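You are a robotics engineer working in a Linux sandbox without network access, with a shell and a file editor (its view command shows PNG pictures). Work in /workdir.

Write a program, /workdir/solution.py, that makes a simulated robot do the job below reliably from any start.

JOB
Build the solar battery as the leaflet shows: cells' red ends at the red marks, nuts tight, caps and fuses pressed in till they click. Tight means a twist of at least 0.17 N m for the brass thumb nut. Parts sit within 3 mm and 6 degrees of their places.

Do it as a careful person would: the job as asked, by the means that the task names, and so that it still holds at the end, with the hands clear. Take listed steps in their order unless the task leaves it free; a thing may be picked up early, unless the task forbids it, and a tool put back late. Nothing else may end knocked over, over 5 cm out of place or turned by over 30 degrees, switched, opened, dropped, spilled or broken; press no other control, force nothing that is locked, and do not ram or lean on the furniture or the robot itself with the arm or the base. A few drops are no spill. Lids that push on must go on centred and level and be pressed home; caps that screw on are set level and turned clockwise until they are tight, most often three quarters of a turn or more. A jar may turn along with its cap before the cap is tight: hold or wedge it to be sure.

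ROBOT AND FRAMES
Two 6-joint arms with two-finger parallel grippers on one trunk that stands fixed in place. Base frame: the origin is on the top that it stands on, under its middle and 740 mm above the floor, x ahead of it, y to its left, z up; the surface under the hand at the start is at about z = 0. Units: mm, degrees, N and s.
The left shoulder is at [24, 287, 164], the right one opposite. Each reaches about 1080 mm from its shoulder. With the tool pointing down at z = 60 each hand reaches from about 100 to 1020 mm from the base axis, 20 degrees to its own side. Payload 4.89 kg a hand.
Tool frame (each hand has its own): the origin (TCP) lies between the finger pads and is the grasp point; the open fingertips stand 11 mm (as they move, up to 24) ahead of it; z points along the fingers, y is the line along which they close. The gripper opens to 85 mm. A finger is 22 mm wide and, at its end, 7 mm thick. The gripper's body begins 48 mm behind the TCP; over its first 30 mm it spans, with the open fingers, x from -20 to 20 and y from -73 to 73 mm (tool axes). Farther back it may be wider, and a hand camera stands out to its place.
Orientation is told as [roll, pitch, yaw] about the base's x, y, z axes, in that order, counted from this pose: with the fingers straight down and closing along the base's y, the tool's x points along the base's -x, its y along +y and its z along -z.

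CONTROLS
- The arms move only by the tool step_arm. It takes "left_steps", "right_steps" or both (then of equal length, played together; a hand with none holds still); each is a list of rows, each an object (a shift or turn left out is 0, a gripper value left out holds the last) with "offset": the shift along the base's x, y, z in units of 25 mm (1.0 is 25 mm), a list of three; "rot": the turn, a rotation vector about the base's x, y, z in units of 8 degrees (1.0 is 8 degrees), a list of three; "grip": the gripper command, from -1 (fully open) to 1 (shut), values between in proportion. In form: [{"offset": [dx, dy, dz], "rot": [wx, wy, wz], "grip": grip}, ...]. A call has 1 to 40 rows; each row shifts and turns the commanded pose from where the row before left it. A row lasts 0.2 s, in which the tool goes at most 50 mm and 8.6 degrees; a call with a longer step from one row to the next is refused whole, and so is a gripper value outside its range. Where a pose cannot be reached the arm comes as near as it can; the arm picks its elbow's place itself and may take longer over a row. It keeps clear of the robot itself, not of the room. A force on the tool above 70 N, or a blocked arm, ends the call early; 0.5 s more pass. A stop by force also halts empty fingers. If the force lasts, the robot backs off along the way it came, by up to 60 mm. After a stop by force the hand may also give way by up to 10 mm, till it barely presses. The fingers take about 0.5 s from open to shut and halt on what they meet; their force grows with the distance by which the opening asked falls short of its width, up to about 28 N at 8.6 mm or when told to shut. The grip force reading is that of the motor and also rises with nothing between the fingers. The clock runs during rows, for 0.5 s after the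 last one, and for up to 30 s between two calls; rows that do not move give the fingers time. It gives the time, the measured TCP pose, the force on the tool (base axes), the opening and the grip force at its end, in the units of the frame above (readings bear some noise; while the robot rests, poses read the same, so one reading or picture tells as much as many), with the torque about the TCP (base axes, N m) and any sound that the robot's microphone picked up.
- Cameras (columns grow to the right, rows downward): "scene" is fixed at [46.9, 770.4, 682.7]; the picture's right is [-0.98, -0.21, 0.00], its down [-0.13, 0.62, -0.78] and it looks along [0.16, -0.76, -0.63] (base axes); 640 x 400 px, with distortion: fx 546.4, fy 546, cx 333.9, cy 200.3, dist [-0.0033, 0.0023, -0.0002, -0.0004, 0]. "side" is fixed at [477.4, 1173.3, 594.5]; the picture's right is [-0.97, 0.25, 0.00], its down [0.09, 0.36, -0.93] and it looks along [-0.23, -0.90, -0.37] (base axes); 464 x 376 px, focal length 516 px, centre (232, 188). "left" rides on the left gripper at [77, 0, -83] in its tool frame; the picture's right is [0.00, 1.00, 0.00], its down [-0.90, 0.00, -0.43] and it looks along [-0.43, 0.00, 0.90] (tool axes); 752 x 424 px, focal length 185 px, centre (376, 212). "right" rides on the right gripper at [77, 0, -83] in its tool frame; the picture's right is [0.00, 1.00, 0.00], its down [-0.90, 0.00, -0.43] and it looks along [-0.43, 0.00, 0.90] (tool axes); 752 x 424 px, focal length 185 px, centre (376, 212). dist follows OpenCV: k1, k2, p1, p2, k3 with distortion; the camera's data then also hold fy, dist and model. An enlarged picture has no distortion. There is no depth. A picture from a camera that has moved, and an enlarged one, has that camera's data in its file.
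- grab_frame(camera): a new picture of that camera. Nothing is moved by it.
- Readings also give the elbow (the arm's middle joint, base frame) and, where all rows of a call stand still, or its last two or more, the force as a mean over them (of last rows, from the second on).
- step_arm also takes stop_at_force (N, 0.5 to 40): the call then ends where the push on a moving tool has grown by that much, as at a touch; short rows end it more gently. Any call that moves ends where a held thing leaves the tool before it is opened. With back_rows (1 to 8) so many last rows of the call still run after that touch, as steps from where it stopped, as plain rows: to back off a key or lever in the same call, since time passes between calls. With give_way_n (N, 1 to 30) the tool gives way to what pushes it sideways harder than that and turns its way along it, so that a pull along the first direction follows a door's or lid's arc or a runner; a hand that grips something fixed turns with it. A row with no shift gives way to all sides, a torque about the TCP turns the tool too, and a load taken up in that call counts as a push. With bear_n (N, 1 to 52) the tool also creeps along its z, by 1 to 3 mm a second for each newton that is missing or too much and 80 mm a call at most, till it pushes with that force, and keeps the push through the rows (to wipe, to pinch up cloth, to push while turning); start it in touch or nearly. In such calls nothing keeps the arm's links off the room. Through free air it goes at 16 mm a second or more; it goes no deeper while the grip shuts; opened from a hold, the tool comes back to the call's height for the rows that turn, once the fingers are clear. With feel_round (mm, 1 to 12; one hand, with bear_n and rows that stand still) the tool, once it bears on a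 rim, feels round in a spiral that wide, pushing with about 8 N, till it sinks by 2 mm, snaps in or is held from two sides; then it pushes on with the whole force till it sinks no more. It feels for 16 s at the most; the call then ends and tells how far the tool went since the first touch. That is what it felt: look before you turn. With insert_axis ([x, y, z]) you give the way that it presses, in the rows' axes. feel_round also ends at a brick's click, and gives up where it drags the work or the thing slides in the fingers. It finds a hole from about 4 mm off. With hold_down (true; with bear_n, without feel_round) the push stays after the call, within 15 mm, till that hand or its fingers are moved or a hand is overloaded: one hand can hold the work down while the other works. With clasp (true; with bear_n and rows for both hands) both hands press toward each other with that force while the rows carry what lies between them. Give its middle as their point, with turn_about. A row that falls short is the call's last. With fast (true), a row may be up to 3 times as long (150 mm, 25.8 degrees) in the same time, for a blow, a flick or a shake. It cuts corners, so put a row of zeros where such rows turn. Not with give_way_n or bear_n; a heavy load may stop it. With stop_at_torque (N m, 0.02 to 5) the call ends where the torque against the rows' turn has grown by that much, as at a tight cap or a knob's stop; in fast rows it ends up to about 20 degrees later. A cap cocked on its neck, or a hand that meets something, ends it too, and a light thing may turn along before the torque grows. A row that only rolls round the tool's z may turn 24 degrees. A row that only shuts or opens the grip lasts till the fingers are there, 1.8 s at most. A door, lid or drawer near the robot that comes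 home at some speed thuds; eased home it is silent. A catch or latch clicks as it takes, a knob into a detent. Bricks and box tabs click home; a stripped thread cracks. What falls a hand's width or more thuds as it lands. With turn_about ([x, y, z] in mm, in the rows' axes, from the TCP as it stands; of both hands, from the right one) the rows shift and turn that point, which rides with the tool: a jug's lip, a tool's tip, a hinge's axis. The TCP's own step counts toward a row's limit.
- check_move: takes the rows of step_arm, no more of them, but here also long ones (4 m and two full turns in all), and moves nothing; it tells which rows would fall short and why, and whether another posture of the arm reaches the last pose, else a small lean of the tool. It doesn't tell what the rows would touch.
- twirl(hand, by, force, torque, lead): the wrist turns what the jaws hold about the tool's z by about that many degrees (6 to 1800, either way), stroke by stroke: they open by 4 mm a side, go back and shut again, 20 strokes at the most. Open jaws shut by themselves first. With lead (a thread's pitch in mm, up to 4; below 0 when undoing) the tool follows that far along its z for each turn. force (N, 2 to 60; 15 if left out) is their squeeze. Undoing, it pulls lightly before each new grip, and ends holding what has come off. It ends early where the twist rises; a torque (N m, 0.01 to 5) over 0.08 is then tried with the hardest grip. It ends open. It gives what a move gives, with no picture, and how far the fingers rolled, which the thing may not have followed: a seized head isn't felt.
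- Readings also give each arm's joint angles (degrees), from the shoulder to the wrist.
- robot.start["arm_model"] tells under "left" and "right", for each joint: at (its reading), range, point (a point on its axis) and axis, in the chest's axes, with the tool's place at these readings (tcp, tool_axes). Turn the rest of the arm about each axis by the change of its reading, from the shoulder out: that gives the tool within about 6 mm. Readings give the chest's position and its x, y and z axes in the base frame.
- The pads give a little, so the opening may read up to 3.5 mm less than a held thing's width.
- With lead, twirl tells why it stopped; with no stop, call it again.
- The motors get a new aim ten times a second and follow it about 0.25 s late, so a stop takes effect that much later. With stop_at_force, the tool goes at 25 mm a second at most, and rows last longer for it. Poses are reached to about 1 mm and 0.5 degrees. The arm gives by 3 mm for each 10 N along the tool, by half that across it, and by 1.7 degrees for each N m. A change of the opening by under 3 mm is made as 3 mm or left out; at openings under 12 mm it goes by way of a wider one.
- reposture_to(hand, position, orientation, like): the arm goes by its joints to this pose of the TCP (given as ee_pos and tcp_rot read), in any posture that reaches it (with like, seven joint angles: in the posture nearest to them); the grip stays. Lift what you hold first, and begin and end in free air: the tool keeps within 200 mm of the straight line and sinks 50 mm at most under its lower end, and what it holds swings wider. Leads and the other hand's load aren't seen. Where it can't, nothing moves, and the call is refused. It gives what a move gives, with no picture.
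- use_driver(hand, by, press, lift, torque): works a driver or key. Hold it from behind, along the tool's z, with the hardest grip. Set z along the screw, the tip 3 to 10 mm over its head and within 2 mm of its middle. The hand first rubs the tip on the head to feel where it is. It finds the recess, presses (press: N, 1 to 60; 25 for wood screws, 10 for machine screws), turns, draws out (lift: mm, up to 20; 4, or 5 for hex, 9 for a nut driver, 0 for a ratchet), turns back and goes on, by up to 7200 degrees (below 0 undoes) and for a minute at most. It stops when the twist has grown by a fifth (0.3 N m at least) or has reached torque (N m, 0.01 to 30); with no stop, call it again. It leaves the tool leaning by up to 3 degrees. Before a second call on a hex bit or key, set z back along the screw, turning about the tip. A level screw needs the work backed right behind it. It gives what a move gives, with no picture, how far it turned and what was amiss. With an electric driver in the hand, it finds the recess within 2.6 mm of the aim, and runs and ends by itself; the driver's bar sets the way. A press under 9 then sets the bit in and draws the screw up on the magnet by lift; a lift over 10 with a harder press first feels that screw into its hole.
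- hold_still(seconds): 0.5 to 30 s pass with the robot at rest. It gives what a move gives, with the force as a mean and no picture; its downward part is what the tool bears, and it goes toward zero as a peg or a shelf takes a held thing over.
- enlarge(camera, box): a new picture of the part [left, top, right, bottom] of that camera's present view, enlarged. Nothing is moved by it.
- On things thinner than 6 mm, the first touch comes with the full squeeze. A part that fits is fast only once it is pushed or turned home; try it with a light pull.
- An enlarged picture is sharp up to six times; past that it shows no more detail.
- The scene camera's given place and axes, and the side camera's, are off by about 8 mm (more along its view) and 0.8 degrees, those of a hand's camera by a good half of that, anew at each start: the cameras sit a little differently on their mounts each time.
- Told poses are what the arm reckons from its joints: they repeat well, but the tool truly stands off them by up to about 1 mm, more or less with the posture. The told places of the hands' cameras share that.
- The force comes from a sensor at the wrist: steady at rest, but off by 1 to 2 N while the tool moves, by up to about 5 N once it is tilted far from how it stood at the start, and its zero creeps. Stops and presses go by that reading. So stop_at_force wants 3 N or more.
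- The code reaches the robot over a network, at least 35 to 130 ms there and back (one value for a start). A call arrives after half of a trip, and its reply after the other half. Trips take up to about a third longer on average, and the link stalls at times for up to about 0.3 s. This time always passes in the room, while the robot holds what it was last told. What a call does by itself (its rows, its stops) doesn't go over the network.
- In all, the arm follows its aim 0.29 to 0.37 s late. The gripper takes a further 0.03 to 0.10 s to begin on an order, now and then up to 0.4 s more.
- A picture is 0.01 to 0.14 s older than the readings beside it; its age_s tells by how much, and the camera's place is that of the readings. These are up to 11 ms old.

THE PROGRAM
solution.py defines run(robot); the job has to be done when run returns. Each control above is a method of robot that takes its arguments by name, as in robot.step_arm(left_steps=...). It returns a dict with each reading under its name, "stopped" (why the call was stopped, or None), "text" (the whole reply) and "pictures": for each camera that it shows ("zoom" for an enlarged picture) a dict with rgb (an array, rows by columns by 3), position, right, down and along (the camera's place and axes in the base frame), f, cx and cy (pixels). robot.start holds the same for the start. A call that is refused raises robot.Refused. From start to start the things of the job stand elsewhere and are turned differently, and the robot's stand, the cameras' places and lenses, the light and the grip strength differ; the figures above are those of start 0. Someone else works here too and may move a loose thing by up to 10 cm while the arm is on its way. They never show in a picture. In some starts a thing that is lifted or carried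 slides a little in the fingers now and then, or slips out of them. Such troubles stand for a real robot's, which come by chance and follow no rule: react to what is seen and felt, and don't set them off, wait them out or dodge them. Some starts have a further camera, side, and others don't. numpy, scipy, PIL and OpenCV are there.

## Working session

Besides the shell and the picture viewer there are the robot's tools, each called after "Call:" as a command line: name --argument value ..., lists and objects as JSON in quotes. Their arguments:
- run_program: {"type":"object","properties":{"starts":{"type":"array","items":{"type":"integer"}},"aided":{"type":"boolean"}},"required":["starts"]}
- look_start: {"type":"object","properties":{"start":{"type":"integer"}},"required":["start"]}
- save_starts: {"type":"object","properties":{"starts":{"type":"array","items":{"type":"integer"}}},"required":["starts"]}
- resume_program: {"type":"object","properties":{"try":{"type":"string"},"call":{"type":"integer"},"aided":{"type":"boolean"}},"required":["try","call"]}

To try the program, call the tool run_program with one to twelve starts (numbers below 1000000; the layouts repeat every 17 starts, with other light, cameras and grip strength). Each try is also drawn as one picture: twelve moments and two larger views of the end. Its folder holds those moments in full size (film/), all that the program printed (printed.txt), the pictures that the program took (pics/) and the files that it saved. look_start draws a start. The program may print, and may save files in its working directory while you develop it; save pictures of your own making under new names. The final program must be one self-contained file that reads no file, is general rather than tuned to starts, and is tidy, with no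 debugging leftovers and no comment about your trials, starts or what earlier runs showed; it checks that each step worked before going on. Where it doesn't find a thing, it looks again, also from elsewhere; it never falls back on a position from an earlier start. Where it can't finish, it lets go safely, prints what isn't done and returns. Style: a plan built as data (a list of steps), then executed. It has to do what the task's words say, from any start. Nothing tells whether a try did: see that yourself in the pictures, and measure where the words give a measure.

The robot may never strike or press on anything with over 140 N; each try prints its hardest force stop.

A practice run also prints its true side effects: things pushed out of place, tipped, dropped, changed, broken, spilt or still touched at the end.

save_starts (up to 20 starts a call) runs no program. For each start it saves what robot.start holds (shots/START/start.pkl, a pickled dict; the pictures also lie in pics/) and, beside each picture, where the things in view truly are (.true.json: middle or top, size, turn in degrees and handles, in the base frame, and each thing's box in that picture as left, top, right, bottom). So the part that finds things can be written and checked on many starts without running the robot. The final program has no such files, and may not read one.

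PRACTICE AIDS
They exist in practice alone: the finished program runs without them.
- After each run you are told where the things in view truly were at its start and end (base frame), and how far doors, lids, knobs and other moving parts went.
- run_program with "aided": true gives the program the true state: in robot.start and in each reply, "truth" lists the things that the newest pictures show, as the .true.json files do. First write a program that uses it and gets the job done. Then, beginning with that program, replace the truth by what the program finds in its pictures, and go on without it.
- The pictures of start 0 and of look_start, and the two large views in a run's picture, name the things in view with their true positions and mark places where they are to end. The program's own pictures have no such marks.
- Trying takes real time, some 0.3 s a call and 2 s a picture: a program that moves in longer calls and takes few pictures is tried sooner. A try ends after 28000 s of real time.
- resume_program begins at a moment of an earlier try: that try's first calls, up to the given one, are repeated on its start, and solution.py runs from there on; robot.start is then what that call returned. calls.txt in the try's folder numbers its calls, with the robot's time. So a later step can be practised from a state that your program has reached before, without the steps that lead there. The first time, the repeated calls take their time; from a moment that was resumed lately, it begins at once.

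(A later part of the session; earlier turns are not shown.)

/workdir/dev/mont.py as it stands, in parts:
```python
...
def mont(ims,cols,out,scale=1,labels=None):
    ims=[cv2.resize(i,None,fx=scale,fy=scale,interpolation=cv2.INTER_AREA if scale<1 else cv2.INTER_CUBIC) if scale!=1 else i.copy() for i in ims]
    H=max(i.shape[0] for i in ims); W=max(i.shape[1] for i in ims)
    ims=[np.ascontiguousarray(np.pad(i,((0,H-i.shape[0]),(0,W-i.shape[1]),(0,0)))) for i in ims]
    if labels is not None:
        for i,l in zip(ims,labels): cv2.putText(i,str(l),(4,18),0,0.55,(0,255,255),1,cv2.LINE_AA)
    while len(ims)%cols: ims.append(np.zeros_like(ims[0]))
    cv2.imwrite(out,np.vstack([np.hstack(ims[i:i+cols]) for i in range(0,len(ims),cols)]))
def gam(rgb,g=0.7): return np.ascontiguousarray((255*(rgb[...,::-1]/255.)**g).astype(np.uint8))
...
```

View /workdir/view/m.png

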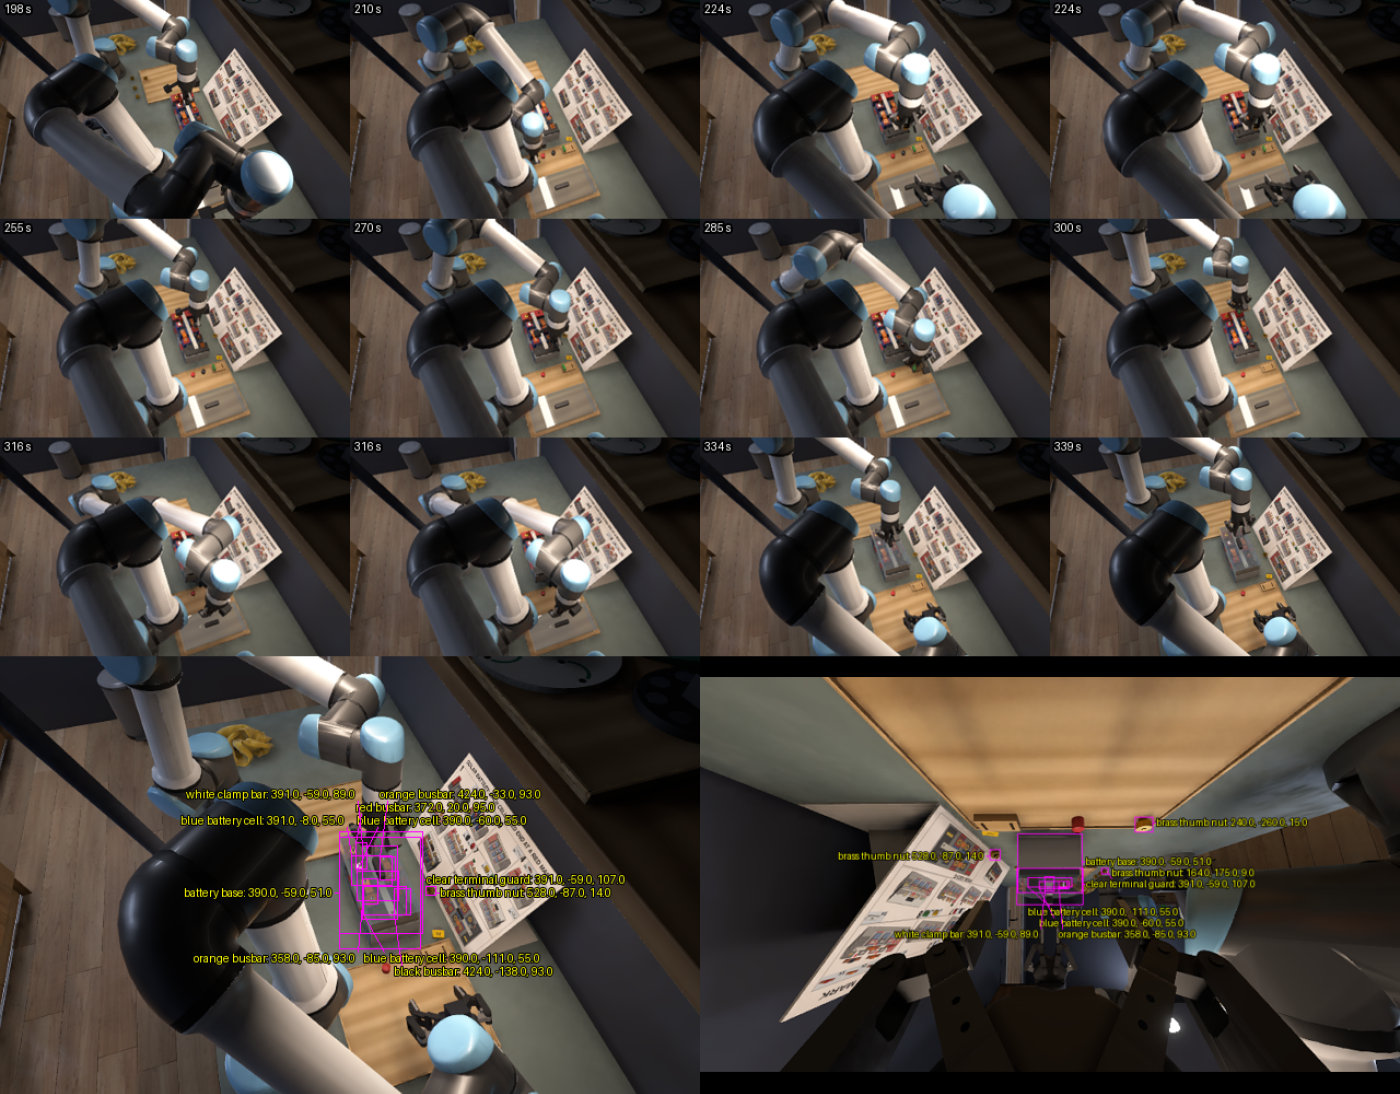

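```bash
cd /workdir; ls; ls dev runs; cat dev/xlib.py
```

```text
dev
pics
runs
shots
solution.py
start0
view
dev:
ba.py
d12.npy
d12r.npy
e1.py
e2.py
e3.py
e4.py
g1.py
g2.py
g3.py
g4.py
geo.py
mont.py
xlib.py

runs:
002_start0
003_start12
004_start12
005_start12
006_start12
007_start12
008_start12
import numpy as np, cv2, pickle, os
from scipy.spatial.transform import Rotation as Rot
R0=np.diag([-1.,1,-1])
def RM(rpy): return Rot.from_euler('xyz',rpy,degrees=True).as_matrix()@R0
def Rz(a): return Rot.from_euler('z',a,degrees=True).as_matrix()
def Ry(a): return Rot.from_euler('y',a,degrees=True).as_matrix()
def Rx(a): return Rot.from_euler('x',a,degrees=True).as_matrix()
def tool(yaw,tilt=0): return Rz(yaw)@Ry(tilt)@R0
CAM=np.array([77.,0,-83])
class X:
    def __init__(s,robot): s.rb=robot; s.r=robot.start; s.log=[]; s.truth={}
    def pose(s,h): return np.array(s.r[h+'_ee_pos']),RM(s.r[h+'_tcp_rot'])
    def show(s,h,tag=''):
        r=s.r; print(tag,h,r[h+'_ee_pos'],r[h+'_tcp_rot'],'F',r[h+'_ft_force'],'T',r[h+'_ft_torque'],'w',r[h+'_gripper_width'],r[h+'_grip_force'],'t',r['clock'], s.extra())
    def extra(s):
        return [l.replace('the force on the tool changed by as much as was asked; the commanded pose now lies on the row\'s line, as far along as the tool got','FORCE') for l in s.r['text'].split('\n') if not l.startswith(('left_','right_','chest','clock','left joints','right joints'))]
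    def rows(s,h,rows,**kw):
        s.r=s.rb.step_arm(**{h+'_steps':rows},**kw); return s.r
    def go(s,h,p,R=None,step=40,grip=None,turn=None,**kw):
        p0,Rc=s.pose(h)
        if R is None: R=Rc
        d=np.array(p,float)-p0; w=Rot.from_matrix(R@Rc.T).as_rotvec(degrees=True)
        if turn is not None: w=np.array([0,0,turn])
        n=int(max(np.linalg.norm(d)/step,np.linalg.norm(w)/8))+1
        rows=[{'offset':list(d/n/25),'rot':list(w/n/8)} for _ in range(n)]
        if grip is not None: rows[0]['grip']=s.g(grip)
        for i in range(0,n,40): s.rows(h,rows[i:i+40],**kw)
    def by(s,h,d,step=40,**kw):
        d=np.array(d,float); n=int(np.linalg.norm(d)/step)+1
        s.rows(h,[{'offset':list(d/n/25)} for _ in range(n)],**kw)
    def g(s,w): return float(np.clip(1-2*w/85,-1,1))
    def grip(s,h,w): s.rows(h,[{'grip':s.g(w)}])
    def camto(s,h,target,R,dist):
        along=R@np.array([-0.43,0,0.9029]); s.go(h,np.array(target)-along*dist-R@CAM,R)
    def zoom(s,h,box,tag=''):
        r=s.rb.enlarge(camera=h,box=[int(v) for v in box]); z=dict(r['pictures']['zoom'])
        z['read']={k:v for k,v in s.r.items() if k not in('pictures','text','truth')}; z['hand']=h; z['tag']=tag; z['truth']=r.get('truth')
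        s.log.append(z)
        for t in r.get('truth') or []: s.truth[(t['name'],tuple(t['centre']))]=t
        return z
    def at(s,h,P,k,tag=''):
        p,R=s.pose(h); q=R.T@(np.array(P,float)-p)-CAM
        zc=q@[-0.43,0,0.9029]; u=376+185.1*q[1]/zc; v=212+185.1*(q@[-0.9029,0,-0.43])/zc
        w,hh=376/k,212/k; u=np.clip(u,w,752-w); v=np.clip(v,hh,424-hh)
        return s.zoom(h,[u-w,v-hh,u+w,v+hh],tag)
    def save(s,n='log.pkl'): pickle.dump(s.log,open(n,'wb'))
```

```bash
cd /workdir; cat dev/geo.py; cat dev/mont.py; ls shots/0 shots/0/pics; cat shots/0/pics/000_scene.true.json | head -c 3000
```

```text
"""offline: fit dimensions of parts to edges in many views"""
import numpy as np,cv2,pickle,sys
from scipy.spatial.transform import Rotation as Rot
from scipy.optimize import least_squares
from scipy.ndimage import map_coordinates
sys.path.insert(0,'/workdir/dev')
from ba import campose
from mont import mont,gam
def proj(z,P,d):
    p,R=campose(z,d); q=(P-p)@R
    return np.c_[q[:,0]/q[:,2]*z['f']+z['cx']-.5,q[:,1]/q[:,2]*z['f']+z['cy']-.5]
def rect(cx,cy,z,sx,sy,n=10):
    t=np.linspace(-.42,.42,n); o=np.ones(n)
    P=np.vstack([np.c_[cx+t*sx,(cy+s*sy/2)*o,z*o] for s in(-1,1)]+[np.c_[(cx+s*sx/2)*o,cy+t*sy,z*o] for s in(-1,1)])
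    T=np.vstack([np.tile([1.,0,0],(2*n,1)),np.tile([0,1.,0],(2*n,1))]); return P,T
def ring(cx,cy,z,r,n=24):
    a=np.arange(n)*2*np.pi/n; return np.c_[cx+r*np.cos(a),cy+r*np.sin(a),z+0*a],np.c_[-np.sin(a),np.cos(a),0*a]
def fit(L,idx,model,par,d,ranges=(2.5,1.5,1,.6,.4),fixed=(),out=None,cols=2,crop=None):
    names=[k for k in par if k not in fixed]; x=np.array([par[k] for k in names],float)
    def build(x):
        p=dict(par); p.update(zip(names,x)); parts=model(p); R=Rot.from_euler('z',p['yaw'],degrees=True).as_matrix()
        return np.vstack([a for a,b in parts])@R.T+[p['X'],p['Y'],p.get('Z',0)],np.vstack([b for a,b in parts])@R.T
    G={i:cv2.GaussianBlur(np.sqrt(L[i]['rgb'].astype(np.float32)),(0,0),.8) for i in idx}; x0=x.copy()
    for rg in ranges:
        P,T=build(x); obs=[]
        for i in idx:
            z=L[i]; u=proj(z,P,d); t=proj(z,P+.1*T,d)-u; t/=np.linalg.norm(t,axis=1)[:,None]; n=np.c_[-t[:,1],t[:,0]]
            sc=z['f']/np.linalg.norm(P-z['position'],axis=1); k=max(rg*np.median(sc),1.5); s=np.arange(-k-.5,k+.51,.25)
            S=u[:,None]+s[None,:,None]*n[:,None]
            pr=np.stack([map_coordinates(G[i][...,c],[S[...,1],S[...,0]],order=1,mode='nearest') for c in range(3)],-1)
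            g=np.linalg.norm(pr[:,4:]-pr[:,:-4],axis=2); j=g.argmax(1); ok=(j>0)&(j<g.shape[1]-1)&(g.max(1)>.25)&(u[:,0]>4)&(u[:,0]<747)&(u[:,1]>4)&(u[:,1]<420)
            obs.append((z,ok,u+s[2:-2][j][:,None]*n,n,sc))
        def res(x):
            P,T=build(x); return np.concatenate([(((proj(z,P,d)-m)*n).sum(1)/sc)[ok] for z,ok,m,n,sc in obs]+[(x-x0)*.02])
        s=least_squares(res,x,loss='cauchy',f_scale=max(rg/4,.15)); x=s.x
    p=dict(par); p.update(zip(names,x)); print({k:round(float(v),2) for k,v in p.items()},'res',np.median(abs(s.fun)).round(3))
    if out:
        P,T=build(x); ims=[]
        for i in out:
            im=gam(L[i]['rgb']); U=proj(L[i],P,d); k=1
            if crop:
                c=U.mean(0).astype(int); c=np.clip(c,crop,[752-crop,424-crop]); k=2; im=cv2.resize(im[c[1]-crop:c[1]+crop,c[0]-crop:c[0]+crop],None,fx=2,fy=2); U=(U-c+crop+.5)*2-.5
            for u in U:
                if abs(u).max()<3000: cv2.circle(im,(int(u[0]*16),int(u[1]*16)),14,(0,255,0),-1,cv2.LINE_AA,4)
            ims.append(im)
        mont(ims,cols,'/workdir/view/m.png')
    return p
def tri(L,obs,d):
    from ba import rays
    A=np.zeros((3,3)); b=np.zeros(3)
    for i,u,v in obs:
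        p,r=rays(L[i],np.array([[u,v]],float),d); M=np.eye(3)-np.outer(r[0],r[0]); A+=M; b+=M@p
    return np.linalg.solve(A,b).round(1)
import cv2,numpy as np,pickle,sys
def mont(ims,cols,out,scale=1,labels=None):
    ims=[cv2.resize(i,None,fx=scale,fy=scale,interpolation=cv2.INTER_AREA if scale<1 else cv2.INTER_CUBIC) if scale!=1 else i.copy() for i in ims]
    H=max(i.shape[0] for i in ims); W=max(i.shape[1] for i in ims)
    ims=[np.ascontiguousarray(np.pad(i,((0,H-i.shape[0]),(0,W-i.shape[1]),(0,0)))) for i in ims]
    if labels is not None:
        for i,l in zip(ims,labels): cv2.putText(i,str(l),(4,18),0,0.55,(0,255,255),1,cv2.LINE_AA)
    while len(ims)%cols: ims.append(np.zeros_like(ims[0]))
    cv2.imwrite(out,np.vstack([np.hstack(ims[i:i+cols]) for i in range(0,len(ims),cols)]))
def gam(rgb,g=0.7): return np.ascontiguousarray((255*(rgb[...,::-1]/255.)**g).astype(np.uint8))
if __name__=='__main__':
    L=pickle.load(open(sys.argv[1],'rb')); idx=[int(i) for i in sys.argv[2].split(',')]
    mont([gam(L[i]['rgb']) for i in idx],int(sys.argv[3]),'view/m.png',float(sys.argv[4]) if len(sys.argv)>4 else 1,[f"{i} {L[i].get('tag')}" for i in idx])
shots/0:
pics
start.pkl

shots/0/pics:
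000_left.json
000_left.png
000_left.true.json
000_right.json
000_right.png
000_right.true.json
000_scene.json
000_scene.png
000_scene.true.json
000_side.json
000_side.png
000_side.true.json
{"time_s": 0.0, "things": [{"name": "battery base", "centre": [342.0, -47.0, 51.0], "size": [268.0, 124.0, 102.0], "yaw": -96.0, "tilt": 0, "foot_top_z": [0.0, 102.0], "box": [219, 123, 333, 242]}, {"name": "blue battery cell", "centre": [435.0, 349.0, 52.0], "size": [34.0, 100.0, 91.0], "yaw": 86.0, "tilt": 0, "foot_top_z": [6.0, 97.0], "box": [96, 290, 178, 356]}, {"name": "blue battery cell", "centre": [450.0, 245.0, 52.0], "size": [34.0, 100.0, 91.0], "yaw": -90.0, "tilt": 0, "foot_top_z": [6.0, 97.0], "box": [124, 243, 198, 300]}, {"name": "blue battery cell", "centre": [450.0, 165.0, 52.0], "size": [34.0, 100.0, 91.0], "yaw": -90.0, "tilt": 0, "foot_top_z": [6.0, 97.0], "box": [149, 211, 217, 265]}, {"name": "red busbar", "centre": [325.0, 215.0, 11.0], "size": [70.0, 19.0, 10.0], "yaw": 0.0, "tilt": 0, "foot_top_z": [6.0, 16.0], "box": [222, 279, 267, 295]}, {"name": "orange busbar", "centre": [325.0, 335.0, 11.0], "size": [70.0, 19.0, 10.0], "yaw": 0.0, "tilt": 0, "foot_top_z": [6.0, 16.0], "box": [191, 336, 240, 356]}, {"name": "orange busbar", "centre": [337.0, 154.0, 11.0], "size": [70.0, 19.0, 10.0], "yaw": 6.0, "tilt": 0, "foot_top_z": [6.0, 16.0], "box": [229, 253, 271, 267]}, {"name": "black busbar", "centre": [325.0, 275.0, 11.0], "size": [70.0, 19.0, 10.0], "yaw": 0.0, "tilt": 0, "foot_top_z": [6.0, 16.0], "box": [208, 306, 254, 324]}, {"name": "white clamp bar", "centre": [365.0, -315.0, 11.0], "size": [226.0, 18.0, 10.0], "yaw": 0.0, "tilt": 0, "foot_top_z": [6.0, 16.0], "box": [261, 114, 353, 133]}, {"name": "clear terminal guard", "centre": [365.0, -425.0, 41.0],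 "size": [268.0, 124.0, 69.0], "yaw": 0.0, "tilt": 0, "foot_top_z": [6.0, 75.0], "box": [259, 70, 375, 122]}, {"name": "brass thumb nut", "centre": [260.0, 326.0, 15.0], "size": [24.0, 24.0, 18.0], "yaw": -39.0, "tilt": 0, "foot_top_z": [6.0, 24.0], "box": [251, 336, 267, 353]}, {"name": "brass thumb nut", "centre": [70.0, 267.0, 9.0], "size": [24.0, 24.0, 18.0], "yaw": 64.0, "tilt": 0, "foot_top_z": [0.0, 18.0]}, {"name": "brass thumb nut", "centre": [111.0, 156.0, 9.0], "size": [24.0, 24.0, 18.0], "yaw": -176.0, "tilt": 0, "foot_top_z": [0.0, 18.0], "box": [371, 274, 385, 289]}, {"name": "brass thumb nut", "centre": [122.0, 37.0, 9.0], "size": [24.0, 24.0, 18.0], "yaw": 62.0, "tilt": 0, "foot_top_z": [0.0, 18.0], "box": [377, 228, 390, 242]}, {"name": "brass thumb nut", "centre": [152.0, -227.0, 9.0], "size": [24.0, 24.0, 18.0], "yaw": -120.0, "tilt": 0, "foot_top_z": [0.0, 18.0], "box": [384, 150, 395, 161]}, {"name": "brass thumb nut", "centre": [292.0, -260.0, 15.0], "size": [24.0, 24.0, 18.0], "yaw": 90.0, "tilt": 0, "foot_top_z": [6.0, 24.0], "box": [329, 131, 336, 141]}]}
```

View /workdir/start0/pics/000_scene.png

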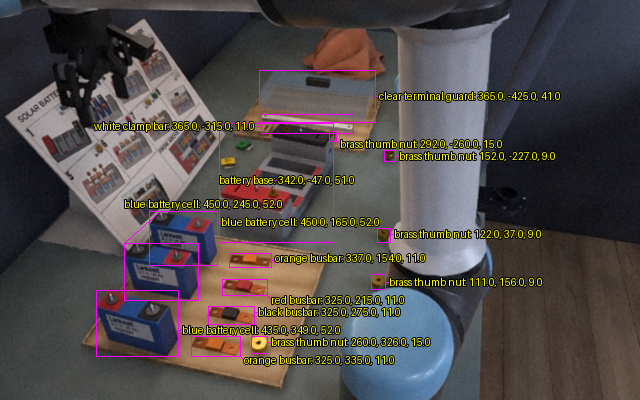

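```bash
cd /workdir; python3 - <<'E'
import pickle,numpy as np
s=pickle.load(open('shots/0/start.pkl','rb'))
print(s.keys())
import pprint
pprint.pprint(s['arm_model'],width=200)
print({k:(v if k!='rgb' else v.shape) for k,v in s['pictures']['scene'].items()})
print({k:(v if k!='rgb' else v.shape) for k,v in s['pictures']['left'].items()})
for i in range(17):
    s=pickle.load(open(f'shots/{i}/start.pkl','rb'))
    print(i,list(s['pictures']),s['left_ee_pos'],s['right_ee_pos'],s['left_joint angles'],np.round(s['pictures']['scene']['position']),round(s['pictures']['left']['f']),s['pictures']['left']['rgb'].shape[:2])
E
```

```text
dict_keys(['stopped', 'text', 'clock', 'left_ee_pos', 'left_tcp_rot', 'left_ft_force', 'left_ft_torque', 'left_gripper_width', 'left_grip_force', 'left_joint angles', 'left_elbow', 'right_ee_pos', 'right_tcp_rot', 'right_ft_force', 'right_ft_torque', 'right_gripper_width', 'right_grip_force', 'right_joint angles', 'right_elbow', 'chest position', 'chest axes', 'pictures', 'arm_model'])
{'left': {'at': [14.92, 6.12, 0.0, 92.98, 99.08, 89.98, 14.98],
          'axis': [[0.0, 0.0, -1.0], [0.2575, 0.9663, 0.0], [0.0, 0.0, 0.0], [0.2575, 0.9663, 0.0], [-0.2575, -0.9663, 0.0], [0.9663, -0.2575, -0.0003], [0.0004, 0.0002, 1.0]],
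          'point': [[60.0, 420.0, 0.0], [24.5, 286.7, 0.0], [24.5, 286.7, 0.0], [102.0, 401.6, 422.6], [476.0, 301.9, 360.6], [443.3, 179.2, 360.6], [539.8, 153.4, 260.6]],
          'range': [[-170.0, 170.0], [-95.0, 112.0], [0.0, 0.0], [2.0, 164.0], [-66.0, 273.0], [-170.0, 170.0], [-175.0, 175.0]],
          'slides': [False, False, False, False, False, False, False],
          'tcp': [539.8, 153.4, 118.6],
          'tool_axes': [[-1.0, -0.0009, 0.0004], [-0.0009, 1.0, -0.0002], [-0.0004, -0.0002, -1.0]]},
 'right': {'at': [-12.07, -3.63, 0.0, 91.31, 87.77, 90.13, -12.11],
           'axis': [[0.0, 0.0, 1.0], [0.2091, 0.9779, 0.0], [0.0, 0.0, 0.0], [0.2091, 0.9779, 0.0], [-0.2091, -0.9779, 0.0], [-0.9779, 0.2091, -0.0016], [0.0011, -0.0026, -1.0]],
           'point': [[60.0, -420.0, 0.0], [88.9, -285.1, 0.0], [88.9, -285.1, 0.0], [35.1, -407.5, 424.2], [418.2, -489.4, 440.0], [444.7, -365.2, 440.0], [542.6, -386.4, 340.2]],
           'range': [[-170.0, 170.0], [-95.0, 112.0], [0.0, 0.0], [2.0, 164.0], [-66.0, 273.0], [-170.0, 170.0], [-175.0, 175.0]],
           'slides': [False, False, False, False, False, False, False],
           'tcp': [542.8, -386.8, 198.1],
           'tool_axes': [[-1.0, -0.0007, -0.001], [-0.0007, 1.0, -0.0026], [0.0011, -0.0026, -1.0]]}}
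{'position': array([ 46.9, 770.4, 682.7]), 'right': array([-0.9774, -0.2116,  0.    ]), 'down': array([-0.1335,  0.6164, -0.7761]), 'along': array([ 0.1642, -0.7585, -0.6307]), 'f': 546.4, 'cx': 333.9, 'cy': 200.3, 'fy': 546.0, 'dist': array([-0.0033,  0.0023, -0.0002, -0.0004,  0.    ]), 'model': 'radial', 'age_s': 0.026, 'rgb': (400, 640, 3)}
{'position': array([461.9, 152.5, 365.2]), 'right': array([-1.6e-03,  1.0e+00, -1.0e-04]), 'down': array([0.9029, 0.0015, 0.43  ]), 'along': array([ 4.300e-01,  6.000e-04, -9.029e-01]), 'f': 185.1, 'cx': 376.0, 'cy': 212.0, 'age_s': 0.041, 'rgb': (424, 752, 3)}
0 ['scene', 'right', 'left', 'side'] [539.8, 153.7, 282.4] [542.9, -386.5, 361.9] [14.9, 6.1, 0.0, 93.0, 99.1, 90.0, 15.0] [ 47. 770. 683.] 185 (424, 752)
1 ['scene', 'right', 'left', 'side'] [207.8, 922.8, 291.7] [474.2, 24.2, 312.0] [-88.5, 2.4, 0.0, 95.6, 98.1, 89.9, -88.6] [ 122. -441. 1235.] 185 (424, 752)
2 ['scene', 'right', 'left', 'side'] [551.4, 104.3, 302.5] [573.9, -361.0, 299.7] [19.4, 10.6, 0.0, 84.8, 95.4, 90.0, 19.5] [181. 795. 661.] 185 (424, 752)
3 ['scene', 'right', 'left', 'side'] [532.6, 175.9, 354.6] [512.0, -315.6, 320.0] [12.8, 3.1, 0.0, 85.7, 88.8, 90.0, 12.8] [ 247. -831.  766.] 185 (424, 752)
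4 ['scene', 'right', 'left', 'side'] [535.0, 169.8, 331.0] [520.4, -305.8, 336.0] [13.4, 3.8, 0.0, 88.4, 92.3, 90.0, 13.4] [  -3. -844.  755.] 185 (424, 752)
5 ['scene', 'right', 'left', 'side'] [649.3, 435.5, 284.9] [547.6, -118.4, 296.1] [-14.6, 11.6, 0.0, 86.3, 98.0, 90.0, -14.6] [  25. -109. 1129.] 185 (424, 752)
6 ['scene', 'right', 'left', 'side'] [543.0, 140.3, 353.1] [549.3, -369.3, 375.6] [16.2, 6.7, 0.0, 81.9, 88.7, 89.9, 16.2] [  76. 1088.  818.] 185 (424, 752)
7 ['scene', 'right', 'left', 'side'] [350.9, 889.3, 303.3] [474.1, 24.8, 324.5] [-72.3, 6.1, 0.0, 90.0, 96.1, 90.0, -72.3] [-92.  23. 839.] 185 (424, 752)
8 ['scene', 'right', 'left', 'side'] [609.0, 123.1, 275.1] [588.0, -375.5, 269.7] [16.0, 16.6, 0.0, 81.4, 98.0, 89.9, 16.0] [  68.  -73. 1123.] 185 (424, 752)
9 ['scene', 'right', 'left', 'side'] [554.7, 80.9, 332.7] [548.8, -328.1, 318.0] [21.5, 12.6, 0.0, 77.9, 90.5, 90.0, 21.5] [  76. -373. 1065.] 185 (424, 752)
10 ['scene', 'right', 'left', 'side'] [545.8, 130.9, 309.6] [573.2, -424.8, 347.8] [17.0, 7.9, 0.0, 87.0, 94.9, 90.0, 17.0] [  72. -821.  760.] 185 (424, 752)
11 ['scene', 'right', 'left', 'side'] [541.2, 147.7, 355.6] [459.6, -389.6, 342.1] [15.5, 6.0, 0.0, 82.4, 88.4, 90.0, 15.5] [ 148.  822. 1166.] 185 (424, 752)
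12 ['scene', 'right', 'left', 'side'] [602.1, 225.6, 351.9] [517.4, -316.9, 356.8] [6.3, 9.3, 0.0, 79.2, 88.5, 90.0, 6.3] [ 176. -614.  953.] 185 (424, 752)
13 ['scene', 'right', 'left', 'side'] [550.2, 110.3, 328.2] [633.7, -394.1, 293.6] [18.9, 9.8, 0.0, 82.1, 91.9, 90.0, 18.9] [-187. -491.  965.] 185 (424, 752)
14 ['scene', 'right', 'left', 'side'] [496.6, 413.7, 330.9] [557.5, -66.3, 313.2] [-17.0, -10.3, 0.0, 101.7, 91.4, 90.0, -17.1] [  43.  -27. 1087.] 185 (424, 752)
15 ['scene', 'right', 'left', 'side'] [546.0, 129.6, 314.4] [490.3, -388.8, 310.3] [17.2, 8.0, 0.0, 86.1, 94.1, 90.0, 17.3] [  27. -230. 1116.] 185 (424, 752)
16 ['scene', 'right', 'left', 'side'] [587.9, 162.1, 320.4] [601.3, -294.6, 318.4] [12.9, 11.0, 0.0, 81.8, 92.7, 90.0, 12.9] [ 280. -821.  726.] 185 (424, 752)
```

```bash
cd /workdir; python3 - <<'E'
import pickle,numpy as np,sys
sys.path.insert(0,'dev')
from mont import *
ims=[]
for i in range(17):
    s=pickle.load(open(f'shots/{i}/start.pkl','rb'))
    print(i,np.round(s['pictures']['scene']['position']),np.round(s['pictures']['side']['position']),s['chest position'])
    if i in (1,3,5,7,8,13): ims.append(cv2.resize(gam(s['pictures']['side']['rgb']),(464,376)))
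mont(ims,3,'view/m.png',1,[1,3,5,7,8,13])
E
ls runs/005_start12 runs/005_start12/pics | head -30; head -5 runs/005_start12/calls.txt; cat dev/e4.py
```

```text
0 [ 47. 770. 683.] [ 477. 1173.  594.] [0.1, -0.0, 164.0]
1 [ 122. -441. 1235.] [ -12.  464. 1160.] [0.2, -0.0, 164.0]
2 [181. 795. 661.] [   8.  -94. 1136.] [0.1, 0.1, 164.0]
3 [ 247. -831.  766.] [110. 835. 456.] [-0.1, 0.0, 163.9]
4 [  -3. -844.  755.] [615. 770. 435.] [-0.0, 0.0, 164.1]
5 [  25. -109. 1129.] [241. 992. 487.] [-0.1, -0.1, 164.1]
6 [  76. 1088.  818.] [ -22. -118. 1100.] [0.1, 0.0, 164.1]
7 [-92.  23. 839.] [ 432. 1351.  409.] [0.1, 0.1, 164.1]
8 [  68.  -73. 1123.] [478. 838. 558.] [-0.0, -0.0, 163.9]
9 [  76. -373. 1065.] [ 462. 1176.  542.] [-0.1, 0.2, 163.9]
10 [  72. -821.  760.] [419. 860. 414.] [0.2, -0.1, 163.9]
11 [ 148.  822. 1166.] [ 48. 845. 473.] [-0.0, -0.1, 164.0]
12 [ 176. -614.  953.] [  39.   10. 1101.] [0.1, -0.2, 164.0]
13 [-187. -491.  965.] [ -15. 1223.  485.] [0.0, 0.1, 164.0]
14 [  43.  -27. 1087.] [320. 987. 403.] [0.1, -0.1, 163.9]
15 [  27. -230. 1116.] [ 14. 782. 568.] [-0.1, -0.1, 163.9]
16 [ 280. -821.  726.] [ 89. 787. 516.] [0.1, -0.0, 163.9]
runs/005_start12:
calls.txt
film
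film.png
log.pkl
pics
printed.txt
solution.py

runs/005_start12/pics:
000_left.json
000_left.png
000_right.json
000_right.png
000_scene.json
000_scene.png
000_side.json
000_side.png
040_zoom.json
040_zoom.png
057_zoom.json
057_zoom.png
074_zoom.json
074_zoom.png
090_zoom.json
090_zoom.png
106_zoom.json
106_zoom.png
122_zoom.json
122_zoom.png
1 2.4 s step_arm
2 4.3 s step_arm
3 5.3 s step_arm
4 6.3 s step_arm
5 7.2 s step_arm
def run(robot):
    x=X(robot); h='left'; O=np.array([1.0,1.25,-1]); x.r=robot.hold_still(seconds=.5)
    def W(bx,by,z): return np.array([390+by,-59.5-bx,z])+O
    def unwind():
        q=x.r[h+'_joint angles']; x.go(h,x.pose(h)[0],turn=q[0]-q[6])
    x.go('right',[380,-470,330],tool(90,-55))
    def side(tag):
        x.go(h,[380,-260,290],tool(0)); x.at('right',[380,-260,265],6,tag+' side'); x.at(h,[380,-260,270],5,tag+' own')
        x.go(h,[380,-260,290],tool(90)); x.at('right',[380,-260,265],6,tag+' side')
    def pick(p,R,w,hi=200):
        x.go(h,[p[0],p[1],hi],R,grip=w); x.go(h,[p[0],p[1],p[2]+15],R); x.go(h,p,R,step=8); x.grip(h,0); x.show(h,'shut'); x.go(h,[p[0],p[1],hi],R)
    def hover(p,R,tag,hi=200):
        x.go(h,[p[0],p[1],hi],R); x.go(h,p,R); x.at(h,np.array(p)-[0,0,25],3,tag+' hover')
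    def tw(**k): x.r=robot.twirl(hand=h,**k); x.show(h,'twirl')
    def bear(n,tag,k=5,**kw): x.rows(h,[{}]*k,bear_n=n,**kw); x.show(h,tag)
    x.go('right',[300,-750,350],tool(0))
    r=robot.check_move(left_steps=[{'offset':[0,-8,0]},{'offset':[-5,0,0]},{'offset':[0,0,-6]},{'rot':[0,0,20]}]); print({k:v for k,v in r.items() if k!='text'},r['text'])
    r=robot.check_move(left_steps=[{'offset':[0,-2,0]}]); print(r)
    pick(np.array([292,-260,40])+O,tool(0),40)
    x.go(h,[380,-150,290]); x.go('right',[380,-470,330],tool(90,-55)); side('nut'); hover(W(0,33,140),tool(0),'nut'); x.go('right',[300,-750,350],tool(0))
    x.by(h,[0,0,-25],step=3,stop_at_force=5); x.show(h,'down')
    for i in range(4):
        tw(by=1800,force=25,torque=0.25,lead=1.0); x.at(h,W(0,33,100),4,'twirled')
        if x.r['stopped']: print(x.r['text']); break
    x.by(h,[0,0,70]); unwind()
    pick(np.array([396,-260,40])+O,tool(0),36); hover(W(104,33,140),tool(0),'cap')
    x.by(h,[0,0,-25],step=3,stop_at_force=5); x.show(h,'down')
    bear(30,'bear30',10); bear(40,'bear40'); bear(50,'bear50'); x.at(h,W(104,33,100),4,'cap in')
    x.by(h,[0,0,14]); x.show(h,'relax');x.grip(h,30); x.by(h,[0,0,70])
    pick(np.array([448,-260,51])+O,tool(90),24); hover(W(-109,36,140),tool(90),'fuse')
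    x.by(h,[0,0,-25],step=3,stop_at_force=8); x.show(h,'down')
    for i in range(7): x.by(h,[0,0,-3]); x.show(h,'push')
    x.by(h,[0,0,10]); x.grip(h,20); x.by(h,[0,0,70])
    x.camto(h,W(0,0,80),tool(0,0),220); x.at(h,W(0,0,80),1.7,'all in')
    for yaw,tilt in((0,10),(-70,-15),(-70,20)):
        x.camto(h,[365,-425,70],tool(yaw,tilt),230); x.show(h); x.at(h,[365,-425,50],2,'guard'); x.at(h,[365,-425,70],6,'handle')
    x.go(h,[366,-400,220],tool(0))
    pick(np.array([365,-425,86])+O,tool(0),40,240); x.at(h,[365,-425,200],1,'guard held')
    x.go(h,W(0,0,240),tool(90)); x.go('right',[390,-400,150],tool(90,-55)); x.at('right',W(130,0,170),2.5,'guard side');x.go(h,W(0,0,170)); x.at(h,W(0,0,100),1,'guard hover'); x.at('right',W(130,0,100),2.5,'guard side')
    x.by(h,[0,0,-30],step=3,stop_at_force=6); x.show(h,'down'); x.at('right',W(130,0,100),2.5,'guard side'); x.grip(h,30); x.by(h,[0,0,70]); x.at('right',W(130,0,100),2.5,'guard side')
    x.save()
```

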